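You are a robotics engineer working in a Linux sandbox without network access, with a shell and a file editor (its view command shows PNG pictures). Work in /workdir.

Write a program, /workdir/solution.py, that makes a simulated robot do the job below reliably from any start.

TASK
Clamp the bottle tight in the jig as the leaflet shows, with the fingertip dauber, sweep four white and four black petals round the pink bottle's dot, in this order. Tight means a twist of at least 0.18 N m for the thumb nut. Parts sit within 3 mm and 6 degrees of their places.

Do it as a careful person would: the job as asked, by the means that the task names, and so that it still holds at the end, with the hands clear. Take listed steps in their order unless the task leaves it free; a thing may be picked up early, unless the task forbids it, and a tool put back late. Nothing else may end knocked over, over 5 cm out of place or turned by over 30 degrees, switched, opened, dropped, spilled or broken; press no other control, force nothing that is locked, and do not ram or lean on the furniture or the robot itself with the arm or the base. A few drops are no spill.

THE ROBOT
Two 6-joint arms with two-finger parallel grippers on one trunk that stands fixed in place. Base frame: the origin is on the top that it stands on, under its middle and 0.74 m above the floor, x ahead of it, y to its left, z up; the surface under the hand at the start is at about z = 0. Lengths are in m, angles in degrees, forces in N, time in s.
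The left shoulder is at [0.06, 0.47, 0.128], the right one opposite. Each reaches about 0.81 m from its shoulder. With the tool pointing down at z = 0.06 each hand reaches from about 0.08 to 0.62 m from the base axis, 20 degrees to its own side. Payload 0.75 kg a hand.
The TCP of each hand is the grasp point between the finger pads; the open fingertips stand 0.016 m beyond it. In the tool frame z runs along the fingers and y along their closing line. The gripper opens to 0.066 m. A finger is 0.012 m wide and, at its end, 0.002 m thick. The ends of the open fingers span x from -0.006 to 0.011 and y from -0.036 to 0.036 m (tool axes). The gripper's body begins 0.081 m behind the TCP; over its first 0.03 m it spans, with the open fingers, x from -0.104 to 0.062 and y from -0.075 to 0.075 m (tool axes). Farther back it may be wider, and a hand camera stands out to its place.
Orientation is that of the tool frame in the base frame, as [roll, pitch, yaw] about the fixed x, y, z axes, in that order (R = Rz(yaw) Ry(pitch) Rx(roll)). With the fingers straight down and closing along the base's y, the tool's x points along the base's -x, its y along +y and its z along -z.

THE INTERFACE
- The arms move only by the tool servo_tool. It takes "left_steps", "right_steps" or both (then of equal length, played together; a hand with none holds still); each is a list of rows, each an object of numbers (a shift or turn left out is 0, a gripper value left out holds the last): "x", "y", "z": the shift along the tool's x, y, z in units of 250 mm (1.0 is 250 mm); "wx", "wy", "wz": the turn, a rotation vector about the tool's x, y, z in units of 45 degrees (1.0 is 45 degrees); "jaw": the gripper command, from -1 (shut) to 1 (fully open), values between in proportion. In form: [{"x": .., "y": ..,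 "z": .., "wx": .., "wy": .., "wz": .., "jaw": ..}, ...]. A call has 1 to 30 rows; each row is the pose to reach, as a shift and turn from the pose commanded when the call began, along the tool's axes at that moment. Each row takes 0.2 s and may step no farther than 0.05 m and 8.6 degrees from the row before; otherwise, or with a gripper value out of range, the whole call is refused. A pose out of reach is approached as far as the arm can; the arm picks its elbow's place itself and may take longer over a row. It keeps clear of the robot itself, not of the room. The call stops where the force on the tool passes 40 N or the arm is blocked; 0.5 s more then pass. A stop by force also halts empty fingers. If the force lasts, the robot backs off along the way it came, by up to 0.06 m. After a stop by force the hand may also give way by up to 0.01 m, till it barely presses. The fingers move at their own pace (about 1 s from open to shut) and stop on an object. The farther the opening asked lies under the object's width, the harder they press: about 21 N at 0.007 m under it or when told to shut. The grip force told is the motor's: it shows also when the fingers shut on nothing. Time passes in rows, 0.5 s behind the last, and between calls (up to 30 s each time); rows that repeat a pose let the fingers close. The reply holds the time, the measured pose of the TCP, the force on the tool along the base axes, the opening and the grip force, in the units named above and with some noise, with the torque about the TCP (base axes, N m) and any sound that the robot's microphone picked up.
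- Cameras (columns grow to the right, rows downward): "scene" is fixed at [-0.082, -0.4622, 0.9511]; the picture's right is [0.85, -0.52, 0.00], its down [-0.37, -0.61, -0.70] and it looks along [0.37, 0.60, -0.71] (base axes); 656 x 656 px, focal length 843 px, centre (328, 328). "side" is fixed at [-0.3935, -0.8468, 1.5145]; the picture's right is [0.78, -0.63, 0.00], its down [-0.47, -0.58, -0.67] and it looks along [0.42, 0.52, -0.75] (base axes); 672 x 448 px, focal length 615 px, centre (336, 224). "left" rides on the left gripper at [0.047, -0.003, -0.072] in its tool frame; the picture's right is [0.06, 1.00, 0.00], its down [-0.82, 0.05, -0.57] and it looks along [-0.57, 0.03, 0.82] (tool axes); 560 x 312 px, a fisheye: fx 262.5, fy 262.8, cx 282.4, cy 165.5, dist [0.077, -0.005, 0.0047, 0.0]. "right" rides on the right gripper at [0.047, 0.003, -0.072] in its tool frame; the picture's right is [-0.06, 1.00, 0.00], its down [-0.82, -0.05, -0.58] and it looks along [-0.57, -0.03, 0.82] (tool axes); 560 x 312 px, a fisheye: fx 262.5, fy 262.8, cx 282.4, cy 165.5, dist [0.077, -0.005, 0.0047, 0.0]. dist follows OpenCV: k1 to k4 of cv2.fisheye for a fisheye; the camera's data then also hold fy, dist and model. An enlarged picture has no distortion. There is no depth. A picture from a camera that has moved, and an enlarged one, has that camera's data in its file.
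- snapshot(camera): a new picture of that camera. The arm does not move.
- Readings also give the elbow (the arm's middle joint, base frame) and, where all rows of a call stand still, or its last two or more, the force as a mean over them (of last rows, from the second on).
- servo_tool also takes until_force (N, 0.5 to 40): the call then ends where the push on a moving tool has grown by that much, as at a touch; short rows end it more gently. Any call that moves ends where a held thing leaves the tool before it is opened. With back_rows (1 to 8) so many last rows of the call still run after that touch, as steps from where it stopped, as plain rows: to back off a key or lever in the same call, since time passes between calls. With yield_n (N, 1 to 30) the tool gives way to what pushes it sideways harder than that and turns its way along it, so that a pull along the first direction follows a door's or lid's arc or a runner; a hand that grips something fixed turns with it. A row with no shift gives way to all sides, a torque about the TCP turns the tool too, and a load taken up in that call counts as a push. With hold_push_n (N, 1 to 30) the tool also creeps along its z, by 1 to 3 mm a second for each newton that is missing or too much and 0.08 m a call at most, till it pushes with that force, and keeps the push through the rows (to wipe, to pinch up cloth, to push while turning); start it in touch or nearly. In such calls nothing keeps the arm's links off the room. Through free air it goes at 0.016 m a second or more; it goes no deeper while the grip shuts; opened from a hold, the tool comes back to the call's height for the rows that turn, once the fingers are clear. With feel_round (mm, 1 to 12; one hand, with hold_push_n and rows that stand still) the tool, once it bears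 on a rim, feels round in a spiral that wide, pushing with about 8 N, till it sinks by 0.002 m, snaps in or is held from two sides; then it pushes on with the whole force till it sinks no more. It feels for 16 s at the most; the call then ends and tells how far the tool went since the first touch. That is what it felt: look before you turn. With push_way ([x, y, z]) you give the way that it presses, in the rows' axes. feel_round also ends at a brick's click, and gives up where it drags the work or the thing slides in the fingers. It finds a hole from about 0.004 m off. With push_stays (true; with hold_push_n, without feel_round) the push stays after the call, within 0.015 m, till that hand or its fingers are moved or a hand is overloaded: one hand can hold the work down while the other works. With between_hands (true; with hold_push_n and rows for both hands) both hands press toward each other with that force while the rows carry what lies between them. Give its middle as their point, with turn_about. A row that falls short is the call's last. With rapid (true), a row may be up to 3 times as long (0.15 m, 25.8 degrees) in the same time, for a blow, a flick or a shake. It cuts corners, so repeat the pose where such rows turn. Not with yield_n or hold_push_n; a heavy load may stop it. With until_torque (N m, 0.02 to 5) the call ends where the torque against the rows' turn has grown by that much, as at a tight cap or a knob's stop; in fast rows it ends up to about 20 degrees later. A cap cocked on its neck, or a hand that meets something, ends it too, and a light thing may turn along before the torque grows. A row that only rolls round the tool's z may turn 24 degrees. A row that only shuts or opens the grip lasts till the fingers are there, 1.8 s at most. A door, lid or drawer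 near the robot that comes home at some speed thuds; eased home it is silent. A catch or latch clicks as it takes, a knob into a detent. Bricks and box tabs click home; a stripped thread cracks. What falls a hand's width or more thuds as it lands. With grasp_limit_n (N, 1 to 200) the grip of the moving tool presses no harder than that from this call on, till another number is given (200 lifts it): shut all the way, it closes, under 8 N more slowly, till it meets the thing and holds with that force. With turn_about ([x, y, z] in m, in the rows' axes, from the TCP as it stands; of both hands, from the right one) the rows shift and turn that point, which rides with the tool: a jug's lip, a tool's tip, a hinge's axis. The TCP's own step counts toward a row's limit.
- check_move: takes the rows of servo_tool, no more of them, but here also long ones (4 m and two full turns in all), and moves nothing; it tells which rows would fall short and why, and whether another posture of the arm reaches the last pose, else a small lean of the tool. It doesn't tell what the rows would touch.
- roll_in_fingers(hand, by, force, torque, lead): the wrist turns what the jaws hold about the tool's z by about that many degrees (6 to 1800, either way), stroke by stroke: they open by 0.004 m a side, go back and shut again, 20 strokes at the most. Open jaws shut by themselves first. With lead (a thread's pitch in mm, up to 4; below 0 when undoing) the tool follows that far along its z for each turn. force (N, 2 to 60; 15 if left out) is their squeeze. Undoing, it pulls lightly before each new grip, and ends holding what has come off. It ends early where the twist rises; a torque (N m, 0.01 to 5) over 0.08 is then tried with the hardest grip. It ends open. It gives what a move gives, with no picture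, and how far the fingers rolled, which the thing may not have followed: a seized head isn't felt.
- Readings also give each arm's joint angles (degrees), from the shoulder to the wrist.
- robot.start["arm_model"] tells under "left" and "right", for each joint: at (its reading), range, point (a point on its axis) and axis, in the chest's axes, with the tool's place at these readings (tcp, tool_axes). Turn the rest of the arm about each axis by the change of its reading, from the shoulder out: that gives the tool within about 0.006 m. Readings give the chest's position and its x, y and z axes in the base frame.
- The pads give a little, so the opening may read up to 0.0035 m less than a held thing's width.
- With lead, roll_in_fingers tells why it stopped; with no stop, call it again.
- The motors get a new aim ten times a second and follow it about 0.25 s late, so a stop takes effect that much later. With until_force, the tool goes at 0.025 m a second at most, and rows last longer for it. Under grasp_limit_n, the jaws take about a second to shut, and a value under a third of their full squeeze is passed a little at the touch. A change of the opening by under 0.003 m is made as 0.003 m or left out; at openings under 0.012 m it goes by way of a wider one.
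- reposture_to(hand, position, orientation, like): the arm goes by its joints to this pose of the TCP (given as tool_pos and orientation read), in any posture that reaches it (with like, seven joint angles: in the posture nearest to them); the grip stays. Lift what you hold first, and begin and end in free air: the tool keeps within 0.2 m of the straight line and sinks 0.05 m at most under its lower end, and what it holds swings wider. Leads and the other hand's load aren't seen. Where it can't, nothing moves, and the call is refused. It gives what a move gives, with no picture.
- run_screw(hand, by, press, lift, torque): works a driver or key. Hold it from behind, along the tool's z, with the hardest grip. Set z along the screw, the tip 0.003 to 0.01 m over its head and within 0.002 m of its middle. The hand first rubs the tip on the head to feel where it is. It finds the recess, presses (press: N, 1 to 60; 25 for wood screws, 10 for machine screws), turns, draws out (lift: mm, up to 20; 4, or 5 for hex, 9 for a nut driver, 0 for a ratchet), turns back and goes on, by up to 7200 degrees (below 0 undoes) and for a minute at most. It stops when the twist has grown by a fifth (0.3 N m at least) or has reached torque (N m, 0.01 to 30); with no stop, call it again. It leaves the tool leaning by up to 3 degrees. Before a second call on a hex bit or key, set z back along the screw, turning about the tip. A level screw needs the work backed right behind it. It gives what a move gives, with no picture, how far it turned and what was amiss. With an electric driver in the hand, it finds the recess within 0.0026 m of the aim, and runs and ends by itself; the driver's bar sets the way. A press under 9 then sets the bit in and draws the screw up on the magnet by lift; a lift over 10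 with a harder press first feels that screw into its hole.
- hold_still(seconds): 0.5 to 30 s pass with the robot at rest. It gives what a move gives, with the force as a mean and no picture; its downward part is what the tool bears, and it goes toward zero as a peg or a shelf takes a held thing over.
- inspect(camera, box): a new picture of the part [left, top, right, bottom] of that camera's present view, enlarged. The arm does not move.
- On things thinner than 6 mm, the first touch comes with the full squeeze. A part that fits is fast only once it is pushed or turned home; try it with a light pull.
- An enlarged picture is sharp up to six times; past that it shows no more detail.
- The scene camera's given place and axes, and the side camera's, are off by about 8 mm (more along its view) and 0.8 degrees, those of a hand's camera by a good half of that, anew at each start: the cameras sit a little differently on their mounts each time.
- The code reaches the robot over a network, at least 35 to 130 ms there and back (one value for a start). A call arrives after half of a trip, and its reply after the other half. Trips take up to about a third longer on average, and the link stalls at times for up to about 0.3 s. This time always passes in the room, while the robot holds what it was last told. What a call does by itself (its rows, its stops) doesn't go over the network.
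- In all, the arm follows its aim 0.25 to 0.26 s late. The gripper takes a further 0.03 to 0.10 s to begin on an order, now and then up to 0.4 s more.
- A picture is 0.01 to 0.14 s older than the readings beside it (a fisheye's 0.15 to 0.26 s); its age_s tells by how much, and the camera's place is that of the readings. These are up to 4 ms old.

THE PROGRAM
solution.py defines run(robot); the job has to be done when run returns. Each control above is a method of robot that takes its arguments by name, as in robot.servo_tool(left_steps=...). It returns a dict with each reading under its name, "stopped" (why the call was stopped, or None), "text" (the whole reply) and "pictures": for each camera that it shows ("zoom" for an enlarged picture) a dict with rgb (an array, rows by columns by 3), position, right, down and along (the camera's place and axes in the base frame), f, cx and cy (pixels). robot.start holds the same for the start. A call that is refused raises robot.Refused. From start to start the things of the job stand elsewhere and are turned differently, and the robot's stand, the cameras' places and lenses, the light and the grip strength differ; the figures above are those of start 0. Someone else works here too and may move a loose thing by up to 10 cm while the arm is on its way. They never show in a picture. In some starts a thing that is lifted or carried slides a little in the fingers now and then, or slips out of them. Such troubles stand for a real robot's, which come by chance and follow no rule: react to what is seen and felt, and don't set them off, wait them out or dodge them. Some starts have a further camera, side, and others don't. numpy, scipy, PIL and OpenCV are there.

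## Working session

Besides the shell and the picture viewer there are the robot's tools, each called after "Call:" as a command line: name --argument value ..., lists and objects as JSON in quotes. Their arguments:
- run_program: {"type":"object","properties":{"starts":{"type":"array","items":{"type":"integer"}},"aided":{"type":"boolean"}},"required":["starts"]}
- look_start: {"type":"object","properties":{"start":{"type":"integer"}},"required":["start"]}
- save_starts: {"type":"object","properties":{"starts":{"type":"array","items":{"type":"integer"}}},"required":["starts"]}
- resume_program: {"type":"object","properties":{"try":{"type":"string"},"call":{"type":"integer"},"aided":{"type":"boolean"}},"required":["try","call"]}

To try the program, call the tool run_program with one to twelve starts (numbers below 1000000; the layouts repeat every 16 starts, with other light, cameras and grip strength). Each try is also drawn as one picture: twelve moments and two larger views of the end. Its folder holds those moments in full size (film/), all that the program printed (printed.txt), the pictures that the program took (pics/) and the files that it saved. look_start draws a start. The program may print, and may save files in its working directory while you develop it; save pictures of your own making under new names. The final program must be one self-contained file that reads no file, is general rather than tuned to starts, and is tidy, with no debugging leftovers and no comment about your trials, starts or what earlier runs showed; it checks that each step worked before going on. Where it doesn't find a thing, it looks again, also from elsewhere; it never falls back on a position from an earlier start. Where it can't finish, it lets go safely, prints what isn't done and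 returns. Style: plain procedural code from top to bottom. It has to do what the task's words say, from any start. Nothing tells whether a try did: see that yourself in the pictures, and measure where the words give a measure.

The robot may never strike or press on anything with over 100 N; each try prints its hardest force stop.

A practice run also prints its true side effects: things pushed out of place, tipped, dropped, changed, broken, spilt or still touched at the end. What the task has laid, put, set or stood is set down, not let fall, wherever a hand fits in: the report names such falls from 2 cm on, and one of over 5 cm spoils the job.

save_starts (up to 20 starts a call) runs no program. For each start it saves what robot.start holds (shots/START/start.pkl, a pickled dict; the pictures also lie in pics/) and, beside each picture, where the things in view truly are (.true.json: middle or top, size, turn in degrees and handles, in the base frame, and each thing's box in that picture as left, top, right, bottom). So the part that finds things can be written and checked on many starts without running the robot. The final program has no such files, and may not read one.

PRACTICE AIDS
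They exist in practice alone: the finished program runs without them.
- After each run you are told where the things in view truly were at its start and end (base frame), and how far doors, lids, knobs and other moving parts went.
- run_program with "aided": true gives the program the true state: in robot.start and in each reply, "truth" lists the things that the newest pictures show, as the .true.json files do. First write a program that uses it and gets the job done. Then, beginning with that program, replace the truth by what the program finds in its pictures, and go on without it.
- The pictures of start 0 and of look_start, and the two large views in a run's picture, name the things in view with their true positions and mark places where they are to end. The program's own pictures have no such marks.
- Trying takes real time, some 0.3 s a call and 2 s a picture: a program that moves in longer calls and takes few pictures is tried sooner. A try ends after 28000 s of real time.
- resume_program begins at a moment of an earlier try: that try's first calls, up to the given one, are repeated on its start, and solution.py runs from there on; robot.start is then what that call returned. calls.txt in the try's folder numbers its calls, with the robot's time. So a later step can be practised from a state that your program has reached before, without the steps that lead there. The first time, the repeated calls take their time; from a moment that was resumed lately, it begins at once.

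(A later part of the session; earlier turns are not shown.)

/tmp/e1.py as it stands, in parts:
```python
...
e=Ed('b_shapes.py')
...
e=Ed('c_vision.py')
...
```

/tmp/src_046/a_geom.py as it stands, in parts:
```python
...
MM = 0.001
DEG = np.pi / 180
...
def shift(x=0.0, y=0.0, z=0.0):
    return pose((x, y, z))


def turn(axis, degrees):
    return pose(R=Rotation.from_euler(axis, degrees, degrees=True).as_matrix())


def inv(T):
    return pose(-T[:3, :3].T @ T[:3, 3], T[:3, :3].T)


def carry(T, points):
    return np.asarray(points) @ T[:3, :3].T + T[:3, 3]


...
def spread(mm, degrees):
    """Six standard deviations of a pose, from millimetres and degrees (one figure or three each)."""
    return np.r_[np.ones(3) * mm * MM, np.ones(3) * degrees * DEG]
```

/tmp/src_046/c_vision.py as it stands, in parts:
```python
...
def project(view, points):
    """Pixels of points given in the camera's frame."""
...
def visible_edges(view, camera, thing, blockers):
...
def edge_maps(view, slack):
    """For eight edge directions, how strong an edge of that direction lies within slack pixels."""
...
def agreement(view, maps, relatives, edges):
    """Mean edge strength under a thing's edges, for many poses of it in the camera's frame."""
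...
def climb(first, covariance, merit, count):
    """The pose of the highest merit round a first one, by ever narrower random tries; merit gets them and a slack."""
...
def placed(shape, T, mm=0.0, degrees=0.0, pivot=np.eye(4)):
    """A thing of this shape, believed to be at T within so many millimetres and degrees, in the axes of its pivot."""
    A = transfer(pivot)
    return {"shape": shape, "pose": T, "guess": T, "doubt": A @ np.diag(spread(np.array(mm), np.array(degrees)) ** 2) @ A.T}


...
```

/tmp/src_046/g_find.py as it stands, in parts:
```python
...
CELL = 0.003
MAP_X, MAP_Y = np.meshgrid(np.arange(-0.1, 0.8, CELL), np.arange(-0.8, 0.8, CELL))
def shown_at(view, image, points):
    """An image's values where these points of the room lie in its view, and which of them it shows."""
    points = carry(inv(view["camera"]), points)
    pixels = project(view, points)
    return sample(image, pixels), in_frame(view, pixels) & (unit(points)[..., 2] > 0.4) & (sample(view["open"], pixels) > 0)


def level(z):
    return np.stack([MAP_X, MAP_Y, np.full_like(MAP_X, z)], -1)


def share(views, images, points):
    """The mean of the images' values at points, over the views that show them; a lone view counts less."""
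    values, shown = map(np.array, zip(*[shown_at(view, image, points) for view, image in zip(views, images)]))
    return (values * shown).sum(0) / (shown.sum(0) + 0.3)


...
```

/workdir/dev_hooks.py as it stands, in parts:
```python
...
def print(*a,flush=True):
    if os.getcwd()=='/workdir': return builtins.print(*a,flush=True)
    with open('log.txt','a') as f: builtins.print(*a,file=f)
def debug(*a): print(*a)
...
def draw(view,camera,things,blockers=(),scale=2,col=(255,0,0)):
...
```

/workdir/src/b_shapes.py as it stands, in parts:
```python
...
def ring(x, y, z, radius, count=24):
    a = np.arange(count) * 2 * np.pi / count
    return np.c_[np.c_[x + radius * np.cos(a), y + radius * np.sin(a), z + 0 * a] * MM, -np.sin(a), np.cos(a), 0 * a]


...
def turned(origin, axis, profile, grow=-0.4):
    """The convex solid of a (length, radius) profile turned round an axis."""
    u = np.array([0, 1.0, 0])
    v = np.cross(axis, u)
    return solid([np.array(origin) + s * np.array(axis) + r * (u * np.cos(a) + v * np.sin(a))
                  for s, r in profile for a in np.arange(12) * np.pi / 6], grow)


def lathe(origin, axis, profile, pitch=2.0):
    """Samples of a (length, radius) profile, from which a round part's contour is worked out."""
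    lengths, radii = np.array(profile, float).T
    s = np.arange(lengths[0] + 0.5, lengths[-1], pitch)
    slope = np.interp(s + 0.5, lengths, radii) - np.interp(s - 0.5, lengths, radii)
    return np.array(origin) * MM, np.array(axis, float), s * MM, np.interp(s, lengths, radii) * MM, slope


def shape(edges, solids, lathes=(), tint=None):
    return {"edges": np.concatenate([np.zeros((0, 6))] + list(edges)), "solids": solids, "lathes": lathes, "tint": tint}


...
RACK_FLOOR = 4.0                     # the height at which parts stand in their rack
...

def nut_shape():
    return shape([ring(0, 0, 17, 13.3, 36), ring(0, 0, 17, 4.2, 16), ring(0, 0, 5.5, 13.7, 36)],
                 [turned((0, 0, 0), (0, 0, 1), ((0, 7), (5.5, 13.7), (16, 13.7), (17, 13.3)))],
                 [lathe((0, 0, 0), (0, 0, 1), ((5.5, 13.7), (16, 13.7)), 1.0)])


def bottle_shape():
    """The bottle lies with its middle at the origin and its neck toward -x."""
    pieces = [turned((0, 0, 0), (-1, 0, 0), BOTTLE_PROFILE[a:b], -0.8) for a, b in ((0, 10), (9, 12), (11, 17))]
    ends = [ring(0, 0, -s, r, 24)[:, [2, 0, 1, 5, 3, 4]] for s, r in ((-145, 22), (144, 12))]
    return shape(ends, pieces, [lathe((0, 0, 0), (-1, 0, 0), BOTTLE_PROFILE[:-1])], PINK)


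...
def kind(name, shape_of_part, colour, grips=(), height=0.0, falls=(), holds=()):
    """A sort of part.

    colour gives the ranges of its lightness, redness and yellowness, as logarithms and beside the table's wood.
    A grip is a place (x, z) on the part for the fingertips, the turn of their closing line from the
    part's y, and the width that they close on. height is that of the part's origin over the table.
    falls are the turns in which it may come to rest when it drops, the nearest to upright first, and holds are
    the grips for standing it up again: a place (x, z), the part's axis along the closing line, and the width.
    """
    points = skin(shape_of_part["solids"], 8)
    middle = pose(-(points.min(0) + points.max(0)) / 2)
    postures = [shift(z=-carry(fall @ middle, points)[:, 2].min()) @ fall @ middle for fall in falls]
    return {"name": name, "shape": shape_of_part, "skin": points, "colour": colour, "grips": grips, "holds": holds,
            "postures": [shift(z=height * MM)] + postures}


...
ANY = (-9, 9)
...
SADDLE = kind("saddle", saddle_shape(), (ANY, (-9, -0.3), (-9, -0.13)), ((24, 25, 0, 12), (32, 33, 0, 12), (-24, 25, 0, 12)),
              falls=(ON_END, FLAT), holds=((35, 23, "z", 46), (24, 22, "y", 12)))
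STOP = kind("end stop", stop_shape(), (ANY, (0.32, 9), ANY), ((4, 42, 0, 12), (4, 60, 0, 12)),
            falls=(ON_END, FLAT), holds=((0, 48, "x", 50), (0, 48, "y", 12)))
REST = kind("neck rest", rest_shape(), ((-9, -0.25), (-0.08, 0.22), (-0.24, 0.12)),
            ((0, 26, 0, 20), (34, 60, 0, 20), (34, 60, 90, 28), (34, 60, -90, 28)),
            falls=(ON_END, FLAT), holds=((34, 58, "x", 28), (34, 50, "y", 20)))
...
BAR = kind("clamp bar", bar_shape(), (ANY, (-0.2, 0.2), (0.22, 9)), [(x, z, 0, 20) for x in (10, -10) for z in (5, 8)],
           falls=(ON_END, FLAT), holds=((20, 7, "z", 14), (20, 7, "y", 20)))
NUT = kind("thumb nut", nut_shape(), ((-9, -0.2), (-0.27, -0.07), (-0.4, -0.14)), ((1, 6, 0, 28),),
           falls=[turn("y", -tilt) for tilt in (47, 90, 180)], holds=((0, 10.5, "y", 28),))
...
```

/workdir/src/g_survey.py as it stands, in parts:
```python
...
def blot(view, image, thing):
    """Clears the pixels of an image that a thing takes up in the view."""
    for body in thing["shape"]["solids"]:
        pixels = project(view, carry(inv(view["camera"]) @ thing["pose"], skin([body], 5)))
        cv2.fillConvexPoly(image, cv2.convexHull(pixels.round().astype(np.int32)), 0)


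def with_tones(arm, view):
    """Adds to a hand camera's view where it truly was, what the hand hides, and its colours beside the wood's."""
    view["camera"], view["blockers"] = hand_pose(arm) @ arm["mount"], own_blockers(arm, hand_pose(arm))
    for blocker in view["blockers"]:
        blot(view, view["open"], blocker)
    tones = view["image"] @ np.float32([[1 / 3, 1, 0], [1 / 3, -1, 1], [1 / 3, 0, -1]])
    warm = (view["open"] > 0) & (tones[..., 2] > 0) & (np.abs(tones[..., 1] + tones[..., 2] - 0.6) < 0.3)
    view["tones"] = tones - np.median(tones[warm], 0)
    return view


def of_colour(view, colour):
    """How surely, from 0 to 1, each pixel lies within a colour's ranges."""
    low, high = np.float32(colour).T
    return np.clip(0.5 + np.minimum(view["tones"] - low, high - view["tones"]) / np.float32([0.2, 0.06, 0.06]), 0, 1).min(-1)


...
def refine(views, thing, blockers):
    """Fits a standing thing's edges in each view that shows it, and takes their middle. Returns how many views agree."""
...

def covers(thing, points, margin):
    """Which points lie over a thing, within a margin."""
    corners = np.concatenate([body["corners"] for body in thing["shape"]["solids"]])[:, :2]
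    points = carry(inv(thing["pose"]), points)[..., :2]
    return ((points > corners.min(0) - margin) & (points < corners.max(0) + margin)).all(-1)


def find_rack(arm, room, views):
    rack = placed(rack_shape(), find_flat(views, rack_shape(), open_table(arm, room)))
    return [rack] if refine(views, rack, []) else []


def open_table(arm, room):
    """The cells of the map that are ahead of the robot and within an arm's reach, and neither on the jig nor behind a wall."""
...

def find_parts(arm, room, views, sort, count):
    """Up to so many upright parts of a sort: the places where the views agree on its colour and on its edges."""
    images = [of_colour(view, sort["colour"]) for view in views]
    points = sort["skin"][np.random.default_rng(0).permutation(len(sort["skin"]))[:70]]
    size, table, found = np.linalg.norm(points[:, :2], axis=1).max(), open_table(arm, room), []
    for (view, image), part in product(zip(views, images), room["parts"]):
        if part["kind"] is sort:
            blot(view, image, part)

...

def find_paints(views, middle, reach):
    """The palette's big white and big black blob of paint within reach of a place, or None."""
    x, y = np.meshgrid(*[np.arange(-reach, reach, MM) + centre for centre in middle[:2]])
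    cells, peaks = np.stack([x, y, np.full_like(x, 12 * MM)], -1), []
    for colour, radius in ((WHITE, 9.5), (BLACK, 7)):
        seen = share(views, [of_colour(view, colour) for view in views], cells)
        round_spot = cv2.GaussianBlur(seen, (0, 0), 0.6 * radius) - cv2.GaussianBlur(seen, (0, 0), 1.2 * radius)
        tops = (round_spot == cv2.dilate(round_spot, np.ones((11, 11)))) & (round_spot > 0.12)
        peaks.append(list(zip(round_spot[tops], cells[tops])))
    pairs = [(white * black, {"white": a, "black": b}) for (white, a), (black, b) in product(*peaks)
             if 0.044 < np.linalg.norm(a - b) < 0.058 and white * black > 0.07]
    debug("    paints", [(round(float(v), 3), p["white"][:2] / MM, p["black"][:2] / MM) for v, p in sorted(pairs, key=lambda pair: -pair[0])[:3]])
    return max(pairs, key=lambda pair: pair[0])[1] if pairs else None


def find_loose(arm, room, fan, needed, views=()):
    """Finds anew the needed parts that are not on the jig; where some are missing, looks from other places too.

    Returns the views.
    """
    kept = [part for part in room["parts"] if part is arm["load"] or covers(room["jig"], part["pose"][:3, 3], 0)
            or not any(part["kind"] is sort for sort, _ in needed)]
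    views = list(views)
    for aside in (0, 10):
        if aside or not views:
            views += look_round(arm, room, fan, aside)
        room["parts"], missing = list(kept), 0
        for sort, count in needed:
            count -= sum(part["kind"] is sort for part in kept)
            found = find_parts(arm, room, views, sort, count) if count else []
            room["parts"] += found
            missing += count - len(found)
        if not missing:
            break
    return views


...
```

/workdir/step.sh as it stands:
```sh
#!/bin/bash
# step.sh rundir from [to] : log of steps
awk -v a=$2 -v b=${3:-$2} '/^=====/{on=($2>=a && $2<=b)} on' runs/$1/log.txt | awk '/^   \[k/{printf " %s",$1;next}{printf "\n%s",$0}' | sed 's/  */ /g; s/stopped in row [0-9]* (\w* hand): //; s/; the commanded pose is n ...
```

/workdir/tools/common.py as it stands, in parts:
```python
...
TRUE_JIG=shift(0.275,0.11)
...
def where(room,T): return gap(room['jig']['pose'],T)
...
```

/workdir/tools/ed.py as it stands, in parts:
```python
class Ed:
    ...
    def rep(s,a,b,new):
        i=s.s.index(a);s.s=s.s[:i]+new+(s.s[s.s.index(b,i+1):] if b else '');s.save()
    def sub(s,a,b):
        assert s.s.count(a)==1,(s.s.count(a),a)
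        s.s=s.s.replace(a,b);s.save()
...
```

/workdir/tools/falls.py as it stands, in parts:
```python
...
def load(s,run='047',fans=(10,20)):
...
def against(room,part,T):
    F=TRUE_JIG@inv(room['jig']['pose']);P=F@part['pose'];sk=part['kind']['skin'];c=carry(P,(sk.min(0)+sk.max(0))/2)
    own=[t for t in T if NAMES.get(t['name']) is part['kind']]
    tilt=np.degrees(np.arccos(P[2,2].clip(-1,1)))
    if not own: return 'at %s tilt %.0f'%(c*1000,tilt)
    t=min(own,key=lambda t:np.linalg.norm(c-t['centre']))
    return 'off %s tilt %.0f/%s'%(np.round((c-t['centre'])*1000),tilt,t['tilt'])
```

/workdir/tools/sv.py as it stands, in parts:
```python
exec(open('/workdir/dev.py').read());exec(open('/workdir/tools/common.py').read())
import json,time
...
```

View /tmp/m.png

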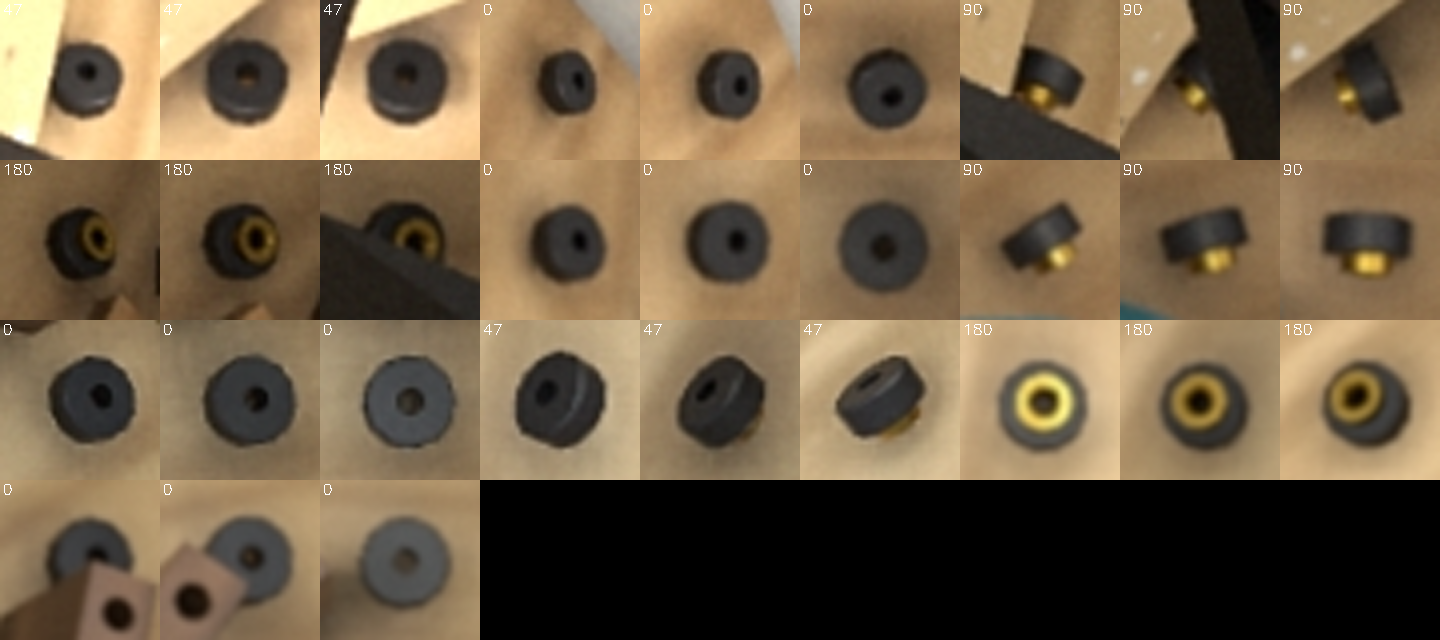

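```bash
cd /workdir; cat > /tmp/e.py <<'E'
import sys;sys.path.insert(0,'/workdir/tools')
from ed import Ed
b=Ed('b_shapes.py')
b.rep('def nut_shape','def bottle_shape','''def nut_shape():
    """A black disc on a brass boss."""
    disc, boss = ((5.5, 13.7), (16, 13.7), (17, 13.3)), ((0, 7.2), (5.5, 7.2))
    rings = ((17, 13.3, 36), (17, 4.2, 16), (5.5, 13.7, 36), (0, 7.2, 20), (0, 4.2, 16))
    return shape([ring(0, 0, *each) for each in rings], [turned((0, 0, 0), (0, 0, 1), profile) for profile in (disc, boss)],
                 [lathe((0, 0, 0), (0, 0, 1), profile[:2], 1.0) for profile in (disc, boss)])


''')
E
python3 /tmp/e.py; ./build.sh tools/common.py
cat > /tmp/t2.py <<'E'
import sys;sys.path.insert(0,'/workdir/tools')
from falls import *
import time
S.debug=lambda *a:None
def find_posture(views, sort, spot, colour_merit, blockers):
    size=np.linalg.norm(np.ptp(sort["skin"],axis=0))/2
    views=[v for v in views if shown_at(v,v['image'],spot[None,None,:3,3])[1][0,0]]
    maps={slack:[edge_maps(v,slack) for v in views] for slack in (1,2,3)};maps[5]=maps[3]
    results=[]
    for k,posture in enumerate(sort["postures"]):
        seeds=[]
        for yaw in range(0,360,45):
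            T=climb(spot@turn('z',yaw),np.diag([size/3,size/3,0.004,0,0,0.3])**2,lambda tries,_:colour_merit(tries@posture),150)
            seeds.append((colour_merit((T@posture)[None])[0],T))
        seeds.sort(key=lambda s:-s[0])
        for c,T in [s for s in seeds if s[0]>seeds[0][0]-0.08]:
            thing=placed(sort['shape'],T@posture)
            def edges_of(thing): return [visible_edges(v,v['camera'],thing,v['blockers']+blockers) for v in views]
            edges=edges_of(thing)
            def merit(tries,slack):
                return sum(len(e)*(agreement(v,m,inv(v['camera'])@tries@posture,e[::1+len(e)//60])-0.3) for v,m,e in zip(views,maps[slack],edges) if len(e))/max(sum(map(len,edges)),1)+0.5*colour_merit(tries@posture)
            tilt=8*DEG if k else 0
            T=climb(T,np.diag([0.004,0.004,0.003,tilt,tilt,10*DEG])**2,merit,300)
            edges=edges_of(placed(sort['shape'],T@posture))
            results.append((merit(T[None],1)[0],k,T@posture,colour_merit((T@posture)[None])[0]))
    return sorted(results,key=lambda r:-r[0])
def test(s):
    out=[];tiles=[]
    arm,room,views,T=load(s)
    for sort,count in ((STOP,2),(SADDLE,2),(REST,1),(BAR,1),(NUT,2)):
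        images = [of_colour(view, sort["colour"]) for view in views]
        points = sort["skin"][np.random.default_rng(0).permutation(len(sort["skin"]))[:70]]
        def merit(tries, _=None):
            return share(views, images, points @ tries[:, :3, :3].transpose(0, 2, 1) + tries[:, None, :3, 3]).mean(1)
        size, table = np.linalg.norm(points[:, :2], axis=1).max(), open_table(arm, room)
        for _ in range(count):
            evidence = share(views, images, level(np.percentile(points[:, 2], 70)/2))
            evidence = (cv2.GaussianBlur(evidence, (0, 0), 1.5) - cv2.GaussianBlur(evidence, (0, 0), size / CELL + 3)) * table
            cell = np.unravel_index(evidence.argmax(), evidence.shape)
            spot=shift(MAP_X[cell],MAP_Y[cell])
            if any(covers(r,spot[:3,3],0) for r in room['racks']): spot=spot@shift(z=0.008)
            t=time.time();res=find_posture(views,sort,spot,merit,[])
            part={**placed(sort['shape'],res[0][2]),'kind':sort}
            best={}
            for r in res: best.setdefault(r[1],(round(r[0],2),round(r[3],2)))
            out.append('%d %-9s %s %s %.0fs'%(s,sort['name'],against(room,part,T),' '.join('%d:%.2f/%.2f'%(k,*v) for k,v in best.items()),time.time()-t))
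            v=max(views,key=lambda v:len(visible_edges(v,v['camera'],part,v['blockers']))/np.linalg.norm(v['camera'][:3,3]-part['pose'][:3,3]))
            px=project(v,carry(inv(v['camera'])@part['pose'],sort['skin'].mean(0)));im=draw(v,v['camera'],[part],v['blockers'],2)
            tiles.append(cv2.getRectSubPix(im,(200,200),tuple(map(float,px*2))))
            table &= ~covers(part, level(0), 0.005) & (np.hypot(MAP_X - MAP_X[cell], MAP_Y - MAP_Y[cell]) > 0.015)
            for view, image in zip(views, images): blot(view, image, part)
    return out,np.hstack(tiles)
from multiprocessing import Pool
cv2.setNumThreads(1)
res=Pool(4).map(test,(0,1,2,3,4,5,6,9))
for o,_ in res: print('\n'.join(o))
cv2.imwrite('/tmp/m.png',np.vstack([t for _,t in res])[...,::-1])
E
nproc; time OMP_NUM_THREADS=1 OPENBLAS_NUM_THREADS=1 python3 /tmp/t2.py
```

```text
2
0 end stop  off [ 0. -0.  4.] tilt 0/0 0:0.89/0.82 2:0.70/0.88 1:0.49/0.73 14s
0 end stop  off [-1.  1. -1.] tilt 102/106 2:0.80/0.84 1:0.61/0.84 0:0.36/0.84 14s
0 saddle    off [ 0.  0. -1.] tilt 0/0 0:0.84/0.67 1:0.54/0.60 2:0.25/0.30 11s
0 saddle    off [-30.  15.  34.] tilt 89/90 1:0.39/0.36 2:0.37/0.36 0:0.22/0.40 17s
0 neck rest off [ 0.  0. -1.] tilt 0/0 0:0.88/0.83 1:0.47/0.76 2:0.23/0.60 12s
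0 clamp bar off [-2.  2. -1.] tilt 0/0 0:1.00/0.87 2:0.89/0.90 1:0.66/0.78 8s
0 thumb nut off [ 1.  2. -2.] tilt 0/0 0:0.81/0.49 3:0.76/0.53 2:0.69/0.52 1:0.67/0.51 18s
0 thumb nut off [-1. -0. -1.] tilt 40/47 1:0.78/0.49 0:0.72/0.45 3:0.69/0.49 2:0.63/0.53 18s
1 end stop  off [ 2.  1. -1.] tilt 87/90 2:0.85/0.84 1:0.44/0.86 0:0.35/0.85 18s
1 end stop  off [ 1. -1.  1.] tilt 91/90 2:1.01/0.89 1:0.69/0.78 0:0.38/0.84 15s
1 saddle    off [-0.  1. -1.] tilt 91/90 2:0.94/0.77 1:0.47/0.76 0:0.45/0.77 7s
1 saddle    off [-1.  0.  0.] tilt 0/0 0:0.79/0.72 1:0.45/0.60 2:0.25/0.39 10s
1 neck rest off [  12. -424.    4.] tilt 93/0 1:0.23/0.42 2:0.07/0.43 0:0.04/0.36 15s
1 clamp bar off [-0.  1. -1.] tilt 0/0 0:0.95/0.77 2:0.80/0.82 1:0.56/0.74 10s
1 thumb nut off [ 0. -0. -1.] tilt 91/90 2:0.50/0.30 1:0.44/0.31 3:0.42/0.31 0:0.41/0.26 19s
1 thumb nut off [247. 112.   5.] tilt 80/180 2:0.21/0.42 1:0.11/0.40 0:0.06/0.38 3:0.04/0.37 15s
2 end stop  off [-0.  0.  3.] tilt 0/0 0:0.87/0.83 1:0.51/0.75 2:0.33/0.62 13s
2 end stop  off [ 0.  0. -2.] tilt 102/104 2:0.86/0.88 1:0.37/0.81 0:0.29/0.79 17s
2 saddle    off [-0. -0.  1.] tilt 90/90 2:0.83/0.76 0:0.35/0.81 1:0.32/0.58 12s
2 saddle    off [-1.  1. -1.] tilt 0/0 0:0.80/0.75 1:0.60/0.71 2:0.30/0.35 9s
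2 neck rest off [-0.  1. -2.] tilt 0/0 0:0.77/0.70 1:0.46/0.75 2:0.31/0.49 11s
2 clamp bar off [-0. -0.  1.] tilt 0/0 0:0.93/0.85 2:0.78/0.93 1:0.59/0.83 8s
2 thumb nut off [ 1. -0. -0.] tilt 0/0 0:0.82/0.42 1:0.74/0.43 3:0.73/0.45 2:0.59/0.51 16s
2 thumb nut off [ 1.  2. -4.] tilt 91/90 2:0.48/0.23 1:0.39/0.23 3:0.32/0.27 0:0.26/0.22 13s
3 end stop  at [468.03 484.52  38.98] tilt 90 1:0.90/0.90 0:0.51/0.77 2:0.37/0.66 14s
3 end stop  at [547.09 345.44   8.05] tilt 91 2:0.59/0.71 0:0.41/0.75 1:0.37/0.79 18s
3 saddle    at [334.63 305.37   4.77] tilt 88 2:0.81/0.72 1:0.41/0.64 0:0.40/0.79 10s
3 saddle    at [379.1  567.58  21.23] tilt 0 0:0.79/0.82 1:0.45/0.72 2:0.41/0.51 10s
3 neck rest at [453.27 159.3   46.2 ] tilt 98 1:0.23/0.38 2:0.08/0.24 0:0.06/0.34 17s
3 clamp bar at [287.96 535.01   5.32] tilt 0 0:0.94/0.85 2:0.85/0.90 1:0.38/0.58 10s
3 thumb nut at [162.15 353.08  10.33] tilt 0 0:0.85/0.51 1:0.77/0.53 3:0.77/0.56 2:0.58/0.61 17s
3 thumb nut at [281.55 631.09  13.04] tilt 63 2:0.02/0.20 1:-0.05/0.29 3:-0.10/0.23 0:-0.12/0.24 11s
4 end stop  at [428.03 484.25  54.62] tilt 0 0:0.66/0.86 1:0.47/0.82 2:0.35/0.69 11s
4 end stop  at [490.07 421.49  16.49] tilt 104 2:0.90/0.88 1:0.41/0.80 0:0.30/0.77 17s
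4 saddle    at [329.23 398.87  21.74] tilt 0 0:0.88/0.77 1:0.44/0.56 2:0.30/0.49 12s
4 saddle    at [294.12 574.24   0.75] tilt 93 2:0.96/0.80 0:0.54/0.81 1:0.50/0.76 8s
4 neck rest at [396.18 150.61  45.7 ] tilt 97 1:0.20/0.36 0:0.05/0.28 2:-0.02/0.26 15s
4 clamp bar at [212.53 518.01   5.88] tilt 0 0:0.97/0.83 2:0.86/0.82 1:0.64/0.74 7s
4 thumb nut at [324.46 452.4    8.57] tilt 0 0:0.85/0.51 1:0.79/0.50 3:0.77/0.53 2:0.59/0.58 17s
4 thumb nut at [146.3  392.72   3.51] tilt 0 0:0.74/0.25 3:0.64/0.10 1:0.64/0.24 2:0.39/0.19 13s
5 end stop  off [ 2. -0.  4.] tilt 0/13 0:0.68/0.87 1:0.51/0.78 2:0.34/0.34 12s
5 end stop  off [0. 1. 5.] tilt 0/0 0:0.89/0.84 1:0.52/0.76 2:0.33/0.55 13s
5 saddle    off [-0. -0.  1.] tilt 0/0 0:0.79/0.78 2:0.57/0.60 1:0.39/0.69 10s
5 saddle    off [-1. -0.  0.] tilt 0/0 0:0.86/0.71 1:0.46/0.59 2:0.34/0.41 10s
5 neck rest off [-1.  1. -1.] tilt 0/0 0:0.89/0.78 1:0.45/0.70 2:0.26/0.59 11s
5 clamp bar off [-0.  2.  1.] tilt 0/0 0:0.97/0.85 2:0.82/0.85 1:0.45/0.70 9s
5 thumb nut off [-2.  6. -9.] tilt 0/0 0:0.84/0.53 3:0.77/0.55 1:0.75/0.53 2:0.66/0.54 12s
5 thumb nut off [ 1.  1. -0.] tilt 0/0 0:0.84/0.50 3:0.76/0.52 1:0.73/0.50 2:0.62/0.59 19s
6 end stop  off [ 1.  0. -2.] tilt 111/112 1:0.82/0.85 0:0.51/0.78 2:0.21/0.59 16s
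6 end stop  off [ 2.  1. -1.] tilt 97/100 2:0.86/0.83 1:0.45/0.83 0:0.42/0.77 12s
6 saddle    off [ 0.  0. -2.] tilt 92/90 2:0.97/0.80 0:0.40/0.83 1:0.35/0.72 10s
6 saddle    off [-0.  0.  2.] tilt 94/90 2:0.94/0.83 0:0.44/0.81 1:0.35/0.77 11s
6 neck rest off [367. -73. -31.] tilt 74/0 2:0.15/0.40 1:0.13/0.22 0:0.10/0.25 18s
6 clamp bar off [-0.  3. -1.] tilt 0/0 0:0.99/0.87 2:0.90/0.89 1:0.21/0.40 10s
6 thumb nut off [ 0.  2. -0.] tilt 0/0 0:0.86/0.53 1:0.80/0.53 3:0.79/0.57 2:0.67/0.60 15s
6 thumb nut off [-0. -0. -3.] tilt 40/47 1:0.69/0.37 0:0.62/0.29 3:0.60/0.35 2:0.49/0.38 8s
9 end stop  off [ 1. -1.  0.] tilt 89/90 2:0.78/0.86 1:0.48/0.87 0:0.32/0.87 12s
9 end stop  off [0. 0. 4.] tilt 0/0 0:0.82/0.79 1:0.45/0.71 2:0.25/0.38 14s
9 saddle    off [ 1.  0. -1.] tilt 90/90 2:0.88/0.79 0:0.37/0.83 1:0.37/0.71 12s
9 saddle    off [0. 0. 1.] tilt 93/90 2:0.89/0.80 1:0.41/0.62 0:0.37/0.83 10s
9 neck rest off [282. 129. -36.] tilt 125/0 2:0.33/0.59 1:0.27/0.56 0:0.08/0.51 16s
9 clamp bar off [-0.  3. -3.] tilt 0/0 0:0.90/0.86 2:0.82/0.87 1:0.23/0.47 9s
9 thumb nut off [-1.  4. -4.] tilt 29/0 1:0.67/0.43 0:0.65/0.43 3:0.61/0.49 2:0.52/0.53 15s
9 thumb nut off [331. 160.   0.] tilt 78/0 2:0.15/0.29 1:0.08/0.30 3:-0.01/0.25 0:-0.01/0.28 8s
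real	3m44.316s
user	7m7.640s
sys	0m3.519s
```

```bash
cd /workdir; cat > /tmp/e.py <<'E'
import sys;sys.path.insert(0,'/workdir/tools')
from ed import Ed
g=Ed('g_survey.py')
g.rep('def find_parts','def find_paints','''def find_posture(views, sort, spot, coloured, blockers):
    """The merit and the pose of a part near a spot, in the posture whose edges and colour suit the views best.

    coloured tells, for many poses, how much of the part lies on its colour.
    """
    views = [view for view in views if shown_at(view, view["open"], spot[None, None, :3, 3])[1].all()]
    maps = {slack: [edge_maps(view, min(slack, 3)) for view in views] for slack in (5, 3, 2, 1)}
    size, results = np.linalg.norm(np.ptp(sort["skin"], axis=0)) / MM, []

    def edges_at(T):
        return [visible_edges(view, view["camera"], placed(sort["shape"], T), view["blockers"] + blockers) for view in views]

    def merit(tries, slack, edges):
        agreeing = sum(len(seen) * (agreement(view, strengths, inv(view["camera"]) @ tries, seen[::1 + len(seen) // 60]) - 0.45)
                       for view, strengths, seen in zip(views, maps[slack], edges) if len(seen))
        return 0.15 + agreeing / usual_count + 0.5 * coloured(tries)

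    usual_count = sum(map(len, edges_at(spot))) + 1
    for rank, posture in enumerate(sort["postures"]):
        rise, tilt = (size / 25, size / 12) if rank else (0, 0)
        seeds = np.array([climb(spot @ turn("z", yaw), np.diag(spread(np.array([size / 6, size / 6, rise]), np.array([0, 0, 17])) ** 2),
                                lambda tries, _: coloured(tries @ posture), 120) for yaw in range(0, 360, 45)])
        colours = coloured(seeds @ posture)
        for T in seeds[colours > colours.max() - 0.08]:
            edges = edges_at(T @ posture)
            T = climb(T, np.diag(spread(np.array([4, 4, rise]), np.array([tilt, tilt, 10])) ** 2),
                      lambda tries, slack: merit(tries @ posture, slack, edges), 240) @ posture
            results.append((merit(T[None], 1, edges_at(T))[0], T, rank))
    best = {}  # debug
    for r in sorted(results, key=lambda r: -r[0]): best.setdefault(r[2], round(float(r[0]), 2))  # debug
    debug("      postures", best)
    return max(results, key=lambda result: result[0])[:2]


def find_parts(arm, room, views, sort, count, any_posture):
    """Up to so many parts of a sort: the places where the views agree on its colour and on its edges."""
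    images = [of_colour(view, sort["colour"]) for view in views]
    points = sort["skin"][np.random.default_rng(0).permutation(len(sort["skin"]))[:70]]
    size, table, found = np.linalg.norm(points[:, :2], axis=1).max(), open_table(arm, room), []
    height = sort["postures"][0][2, 3] + np.percentile(points[:, 2], 70)
    for (view, image), part in product(zip(views, images), room["parts"]):
        if part["kind"] is sort:
            blot(view, image, part)

    def coloured(tries, _=None):
        return share(views, images, points @ tries[:, :3, :3].transpose(0, 2, 1) + tries[:, None, :3, 3]).mean(1)

    while len(found) < count + 6 and sum(score > 0.75 for score, _ in found) < count:
        evidence = np.maximum(*(share(views, images, level(z)) for z in (height, 0.012 if any_posture else height)))
        evidence = (cv2.GaussianBlur(evidence, (0, 0), 1.5) - cv2.GaussianBlur(evidence, (0, 0), size / CELL + 3)) * table
        cell = np.unravel_index(evidence.argmax(), evidence.shape)
        if evidence[cell] < 0.15:
            break
        T = climb(shift(MAP_X[cell], MAP_Y[cell]) @ sort["postures"][0], np.diag([size / 2, size / 2, 0, 0, 0, 2]) ** 2, coloured, 700)
        floor = shift(z=RACK_FLOOR * MM * any(covers(rack, T[:3, 3], 0) for rack in room["racks"]))
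        part = {**placed(sort["shape"], floor @ T), "kind": sort}
        if any_posture:
            score, part["pose"] = find_posture(views, sort, floor @ shift(MAP_X[cell], MAP_Y[cell]), coloured, room["parts"])
        else:
            agreeing = refine(views, part, room["parts"]) if coloured(part["pose"][None])[0] > 0.3 else 0
            score = coloured(part["pose"][None])[0] + (0.1 * min(agreeing, 3) if agreeing else -0.18)
        found.append((score, part))
        debug("   ", sort["name"], where(room, part["pose"]), "peak %.2f score %.2f" % (evidence[cell], score))
        table &= ~covers(part, level(0), 0.005) & (np.hypot(MAP_X - MAP_X[cell], MAP_Y - MAP_Y[cell]) > 0.015)
        for view, image in zip(views, images):
            blot(view, image, part)
    return [part for score, part in sorted(found, key=lambda entry: -entry[0])[:count] if score > 0.5]


''')
g.rep('def covers','def find_rack','''def covers(thing, points, margin):
    """Which points lie over a thing, within a margin."""
    corners = carry(thing["pose"], np.concatenate([body["corners"] for body in thing["shape"]["solids"]]))
    sides = ConvexHull(corners[:, :2]).equations
    return (points[..., :2] @ sides[:, :2].T + sides[:, 2]).max(-1) < margin


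''')
g.sub('def find_loose(arm, room, fan, needed, views=()):','def find_loose(arm, room, fan, needed, views=(), any_posture=False):')
g.sub('find_parts(arm, room, views, sort, count) if count','find_parts(arm, room, views, sort, count, any_posture) if count')
E
python3 /tmp/e.py; ./build.sh tools/common.py
cat > /tmp/t2.py <<'E'
import sys;sys.path.insert(0,'/workdir/tools')
from falls import *
import time
LOG=[]
S.debug=lambda *a:LOG.append(' '.join(map(str,a)))
SORTS=eval(sys.argv[1]);FANS=eval(sys.argv[2])
def test(s):
    out=[];tiles=[]
    arm,room,views,T=load(s,fans=FANS)
    for sort,count in ((STOP,2),(SADDLE,2),(REST,1),(BAR,1),(NUT,2)):
        del LOG[:];t=time.time()
        found=find_parts(arm,room,views,sort,count,sort in SORTS if False else any(sort is x for x in SORTS))
        room['parts']+=found
        if not any(sort is x for x in SORTS): continue
        out.append('%d %s %.0fs: %s'%(s,sort['name'],time.time()-t,'; '.join(against(room,p,T) for p in found)))
        out+=['        '+' '.join(a.split()[1:])+' '+' '.join(b.split()[-11:]) for a,b in zip(LOG[::2],LOG[1::2]) if float(b.split()[-1])>0.35]
        for part in found:
            v=max(views,key=lambda v:len(visible_edges(v,v['camera'],part,v['blockers']))/np.linalg.norm(v['camera'][:3,3]-part['pose'][:3,3]))
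            px=project(v,carry(inv(v['camera'])@part['pose'],sort['skin'].mean(0)));im=draw(v,v['camera'],[part],v['blockers'],2)
            tiles.append(cv2.getRectSubPix(im,(200,200),tuple(map(float,px*2))))
    while len(tiles)<8: tiles.append(np.zeros((200,200,3),np.uint8))
    return out,np.hstack(tiles)
from multiprocessing import Pool
cv2.setNumThreads(1)
res=Pool(2).map(test,eval(sys.argv[3]),1)
for o,_ in res: print('\n'.join(o))
cv2.imwrite('/tmp/m.png',np.vstack([t for _,t in res])[...,::-1])
E
export OMP_NUM_THREADS=1 OPENBLAS_NUM_THREADS=1; time python3 /tmp/t2.py "[NUT]" "(10,20)" "(0,1,2,3,4,5,6,9)"
```

```text
0 thumb nut 18s: off [ 2.  4. -2.] tilt 171/0; off [ 0.  1. -1.] tilt 45/47
        {3: 0.87, 0: 0.82, 1: 0.69, 2: 0.61} nut [193.91 472.12 15.5 -41.76 171.44 12.54] peak 0.75 score 0.87
        {1: 0.8, 3: 0.77, 0: 0.72, 2: 0.58} [ 80.81 138.96 3.78 -15.19 -43.61 -37.49] peak 0.74 score 0.80
1 thumb nut 57s: off [-0.  1. -1.] tilt 176/180; off [-1. -0.  1.] tilt 90/90
        {2: 0.55, 1: 0.46, 3: 0.43, 0: 0.4} [ 68.93 119.77 13.67 -80.5 -63.39 -83.66] peak 0.61 score 0.55
        {3: 0.76, 0: 0.67, 1: 0.61, 2: 0.45} [ 84.75 411.01 16.35 173.1 -30.06 1.04] peak 0.49 score 0.76
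2 thumb nut 53s: off [ 1. -0.  0.] tilt 175/0; off [ 0.  1. -2.] tilt 86/90
        {3: 0.84, 0: 0.81, 1: 0.67, 2: 0.51} [ 56.62 261.52 17.84 -32.89 172.47 2.26] peak 0.67 score 0.84
        {2: 0.56, 1: 0.37, 3: 0.33, 0: 0.28} [ 11.69 421.3 10.59 -9.25 -85.26 6.55] peak 0.55 score 0.56
        {1: 0.41, 2: 0.35, 0: 0.34, 3: 0.24} nut [398.81 487.36 3.09 17.47 -48.06 48.66] peak 0.28 score 0.41
3 thumb nut 31s: at [162.22 352.53  11.87] tilt 178; at [199.38 282.27   8.91] tilt 176
        {3: 0.85, 0: 0.82, 1: 0.72, 2: 0.53} nut [-113.04 242.54 20.37 -97.65 149.51 -1.58] peak 0.67 score 0.85
        {3: 0.8, 0: 0.66, 1: 0.52, 2: 0.37} [ -75.59 171.64 17.39 -128.98 -120.82 -4.18] peak 0.24 score 0.80
4 thumb nut 54s: at [324.2  452.53  10.12] tilt 177; at [146.88 392.44   5.57] tilt 176
        {3: 0.9, 0: 0.85, 1: 0.77, 2: 0.55} [ 49.43 342.1 18.61 -125.12 -124.99 -1.36] peak 0.69 score 0.90
        {3: 0.62, 0: 0.57, 1: 0.45, 2: 0.38} nut [-127.48 282.57 14.04 103.34 -142.39 -2.87] peak 0.40 score 0.62
        {2: 0.4, 1: 0.38, 0: 0.35, 3: 0.31} nut [413.76 493.3 11.02 24.39 -84.57 32.69] peak 0.21 score 0.40
5 thumb nut 15s: off [-2.  6. -4.] tilt 175/0; off [1. 1. 1.] tilt 179/0
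        {3: 0.87, 0: 0.84, 1: 0.73, 2: 0.54} [ 134.82 166.57 18.71 -167.03 -65.08 -1.15] peak 0.67 score 0.87
        {3: 0.89, 0: 0.85, 1: 0.68, 2: 0.65} [ -42.19 475.14 13.39 -170.53 -37.99 2.11] peak 0.67 score 0.89
6 thumb nut 57s: off [0. 2. 0.] tilt 179/0; off [-0. -0. -3.] tilt 48/47
        {3: 0.9, 0: 0.86, 1: 0.74, 2: 0.6} [ 10.09 392.21 17.58 -62.87 167.41 0.02] peak 0.71 score 0.90
        {1: 0.69, 3: 0.68, 0: 0.62, 2: 0.5} nut [-171.93 165.76 1.92 -1.28 -48.42 -12.44] peak 0.69 score 0.69
9 thumb nut 58s: off [0. 1. 1.] tilt 176/0; off [-0. -1. -2.] tilt 178/180
        {3: 0.77, 0: 0.72, 1: 0.68, 2: 0.51} [ -1.4 360.5 18.32 32.56 173.69 4.07] peak 0.68 score 0.77
        {3: 0.74, 0: 0.63, 1: 0.52, 2: 0.32} nut [-181.26 156.42 15.56 155. -87.83 1.98] peak 0.32 score 0.74
        {1: 0.37, 2: 0.35, 0: 0.32, 3: 0.25} [398.36 487.05 5.23 16.91 -46.3 43.7 ] peak 0.22 score 0.37
real	4m49.977s
user	9m8.751s
sys	0m4.995s
```

```bash
cd /workdir; cat > /tmp/t3.py <<'E'
import sys;sys.path.insert(0,'/workdir/tools')
from falls import *
S.debug=lambda *a:None
extra={3:[((162,353),0),((199,282),180)],4:[((324,452),0),((147,392),180)]}
for s in (0,1,2,3,4,5,6,9):
  for fans in ((10,20),(20,30)):
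    arm,room,views,T=load(s,fans=fans)
    L=[(np.array(t['centre'][:2])*1000,t['tilt']) for t in T if 'nut' in t['name']] or extra[s]
    for c,tilt in L:
        P=room['jig']['pose']@inv(TRUE_JIG)@shift(*np.array(c)/1000)
        pts=carry(P,ring(0,0,17,5.8)[None,:,:3])
        print(s,tilt,'yellow %.2f'%share(views,[of_colour(v,BAR['colour']) for v in views],pts).mean(),'brass %.2f'%share(views,[of_colour(v,(ANY,ANY,(0.05,9))) for v in views],pts).mean(),'black %.2f'%share(views,[of_colour(v,NUT['colour']) for v in views],pts).mean())
E
python3 /tmp/t3.py | sort -k2 -n
```

```text
0 0 yellow 0.00 brass 0.00 black 0.95
0 0 yellow 0.00 brass 0.00 black 0.95
2 0 yellow 0.00 brass 0.00 black 0.82
2 0 yellow 0.00 brass 0.00 black 0.92
3 0 yellow 0.00 brass 0.00 black 0.93
3 0 yellow 0.00 brass 0.00 black 0.93
4 0 yellow 0.00 brass 0.00 black 0.90
4 0 yellow 0.00 brass 0.00 black 0.93
5 0 yellow 0.00 brass 0.00 black 0.85
5 0 yellow 0.00 brass 0.00 black 0.87
5 0 yellow 0.00 brass 0.00 black 0.91
5 0 yellow 0.00 brass 0.00 black 0.91
6 0 yellow 0.00 brass 0.00 black 0.93
6 0 yellow 0.00 brass 0.00 black 0.94
9 0 yellow 0.00 brass 0.00 black 0.83
9 0 yellow 0.00 brass 0.00 black 0.84
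0 47 yellow 0.00 brass 0.00 black 0.86
0 47 yellow 0.00 brass 0.00 black 0.89
6 47 yellow 0.00 brass 0.00 black 0.79
6 47 yellow 0.00 brass 0.00 black 0.84
1 90 yellow 0.13 brass 0.18 black 0.61
1 90 yellow 0.18 brass 0.23 black 0.62
2 90 yellow 0.17 brass 0.28 black 0.55
2 90 yellow 0.22 brass 0.33 black 0.51
1 180 yellow 0.85 brass 0.95 black 0.00
1 180 yellow 0.87 brass 0.93 black 0.00
3 180 yellow 0.90 brass 0.94 black 0.00
3 180 yellow 0.91 brass 0.94 black 0.00
4 180 yellow 0.48 brass 0.48 black 0.00
4 180 yellow 0.93 brass 0.93 black 0.00
9 180 yellow 0.68 brass 0.91 black 0.00
9 180 yellow 0.90 brass 0.91 black 0.00
```

```bash
cd /workdir; for k in "saddle" "end stop" "neck rest" "clamp bar" "thumb nut"; do echo "$k: $(cat runs/04[126]_start*/log.txt | grep -v '^   \[k' | grep -B1 "^SEATED $k" | grep "^$k match" | sed "s/$k match //" | awk '{print $1}' | sort -n | head -8 | tr '\n' ' ')  z: $(cat runs/04[26]_start*/log.txt | grep "^SEATED $k" | tr -d '[]' | awk '{print $(NF-3)}' | sort -n | sed -n '1,3p;$p' | tr '\n' ' ')"; done; ./step.sh 046_start27 13 13 | head -8; ./step.sh 046_start17 1 40 | grep -n "=====" | tail -14 | cut -c1-90
```

```text
saddle: 0.77 0.82 0.82 0.86 0.87 0.88 0.88 0.89   z: -2.35 -1.17 -1.01 2.72 
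end stop: 0.73 0.80 0.83 0.84 0.84 0.86 0.86 0.86   z: -0.42 -0.41 -0.38 5.37 
neck rest: 0.89 0.91 0.91 0.93 0.95 0.95 0.95 0.95   z: -0.71 -0.33 -0.26 0.87 
clamp bar: 0.83 0.93 0.94 0.94 0.95 0.96 0.96 0.96   z: -0.18 0.07 0.17 11.57 
thumb nut: 0.79 0.85 0.88 0.88 0.88 0.89 0.89 0.89   z: -0.77 -0.75 -0.56 3.84 

===== 13 fit_part clamp bar (0, 90, 92) 31 attempt 0 call 597 t 866.9
grasp [-195.26 114.87 -105.11] 5.1 180 (1, 0, 0)
way with 1 vias; gaps [20. 18.35 11.18]
clamp bar match 1.00 of 195 [-0.2 0.12 0.66 -0.02 0.12 0.11] [k079]
clamp bar match 0.00 of 197 [ 0. 0.12 0.01 -0. 0. -0.05] [k080]
Trouble: the clamp bar is not where it was
way with 3 vias; gaps [-15.86 -4.2 9.95 20. 20. ]
331:===== 18 fasten attempt 0 call 800 t 1107.7
336:===== 19 go_home attempt 0 call 818 t 1130.4
337:===== 20 find_tools attempt 0 call 819 t 1134.4
345:===== 21 paint_petal white 15.8 -5 95 attempt 0 call 829 t 1145.6
397:===== 22 paint_petal white 15.8 185 85 attempt 0 call 901 t 1230.0
434:===== 23 paint_petal white 15.8 5 -95 attempt 0 call 950 t 1284.3
472:===== 24 paint_petal white 15.8 175 275 attempt 0 call 998 t 1337.3
510:===== 25 paint_petal black 13.3 -50 50 attempt 0 call 1047 t 1390.9
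548:===== 26 paint_petal black 13.3 -50 50 attempt 0 call 1099 t 1446.6
585:===== 27 paint_petal black 13.3 130 230 attempt 0 call 1148 t 1500.0
624:===== 28 paint_petal black 13.3 140 40 attempt 0 call 1201 t 1556.2
665:===== 29 paint_petal black 13.3 220 320 attempt 0 call 1254 t 1612.8
703:===== 30 put_dauber_back attempt 0 call 1303 t 1665.4
714:===== 31 go_home attempt 0 call 1372 t 1724.4
```

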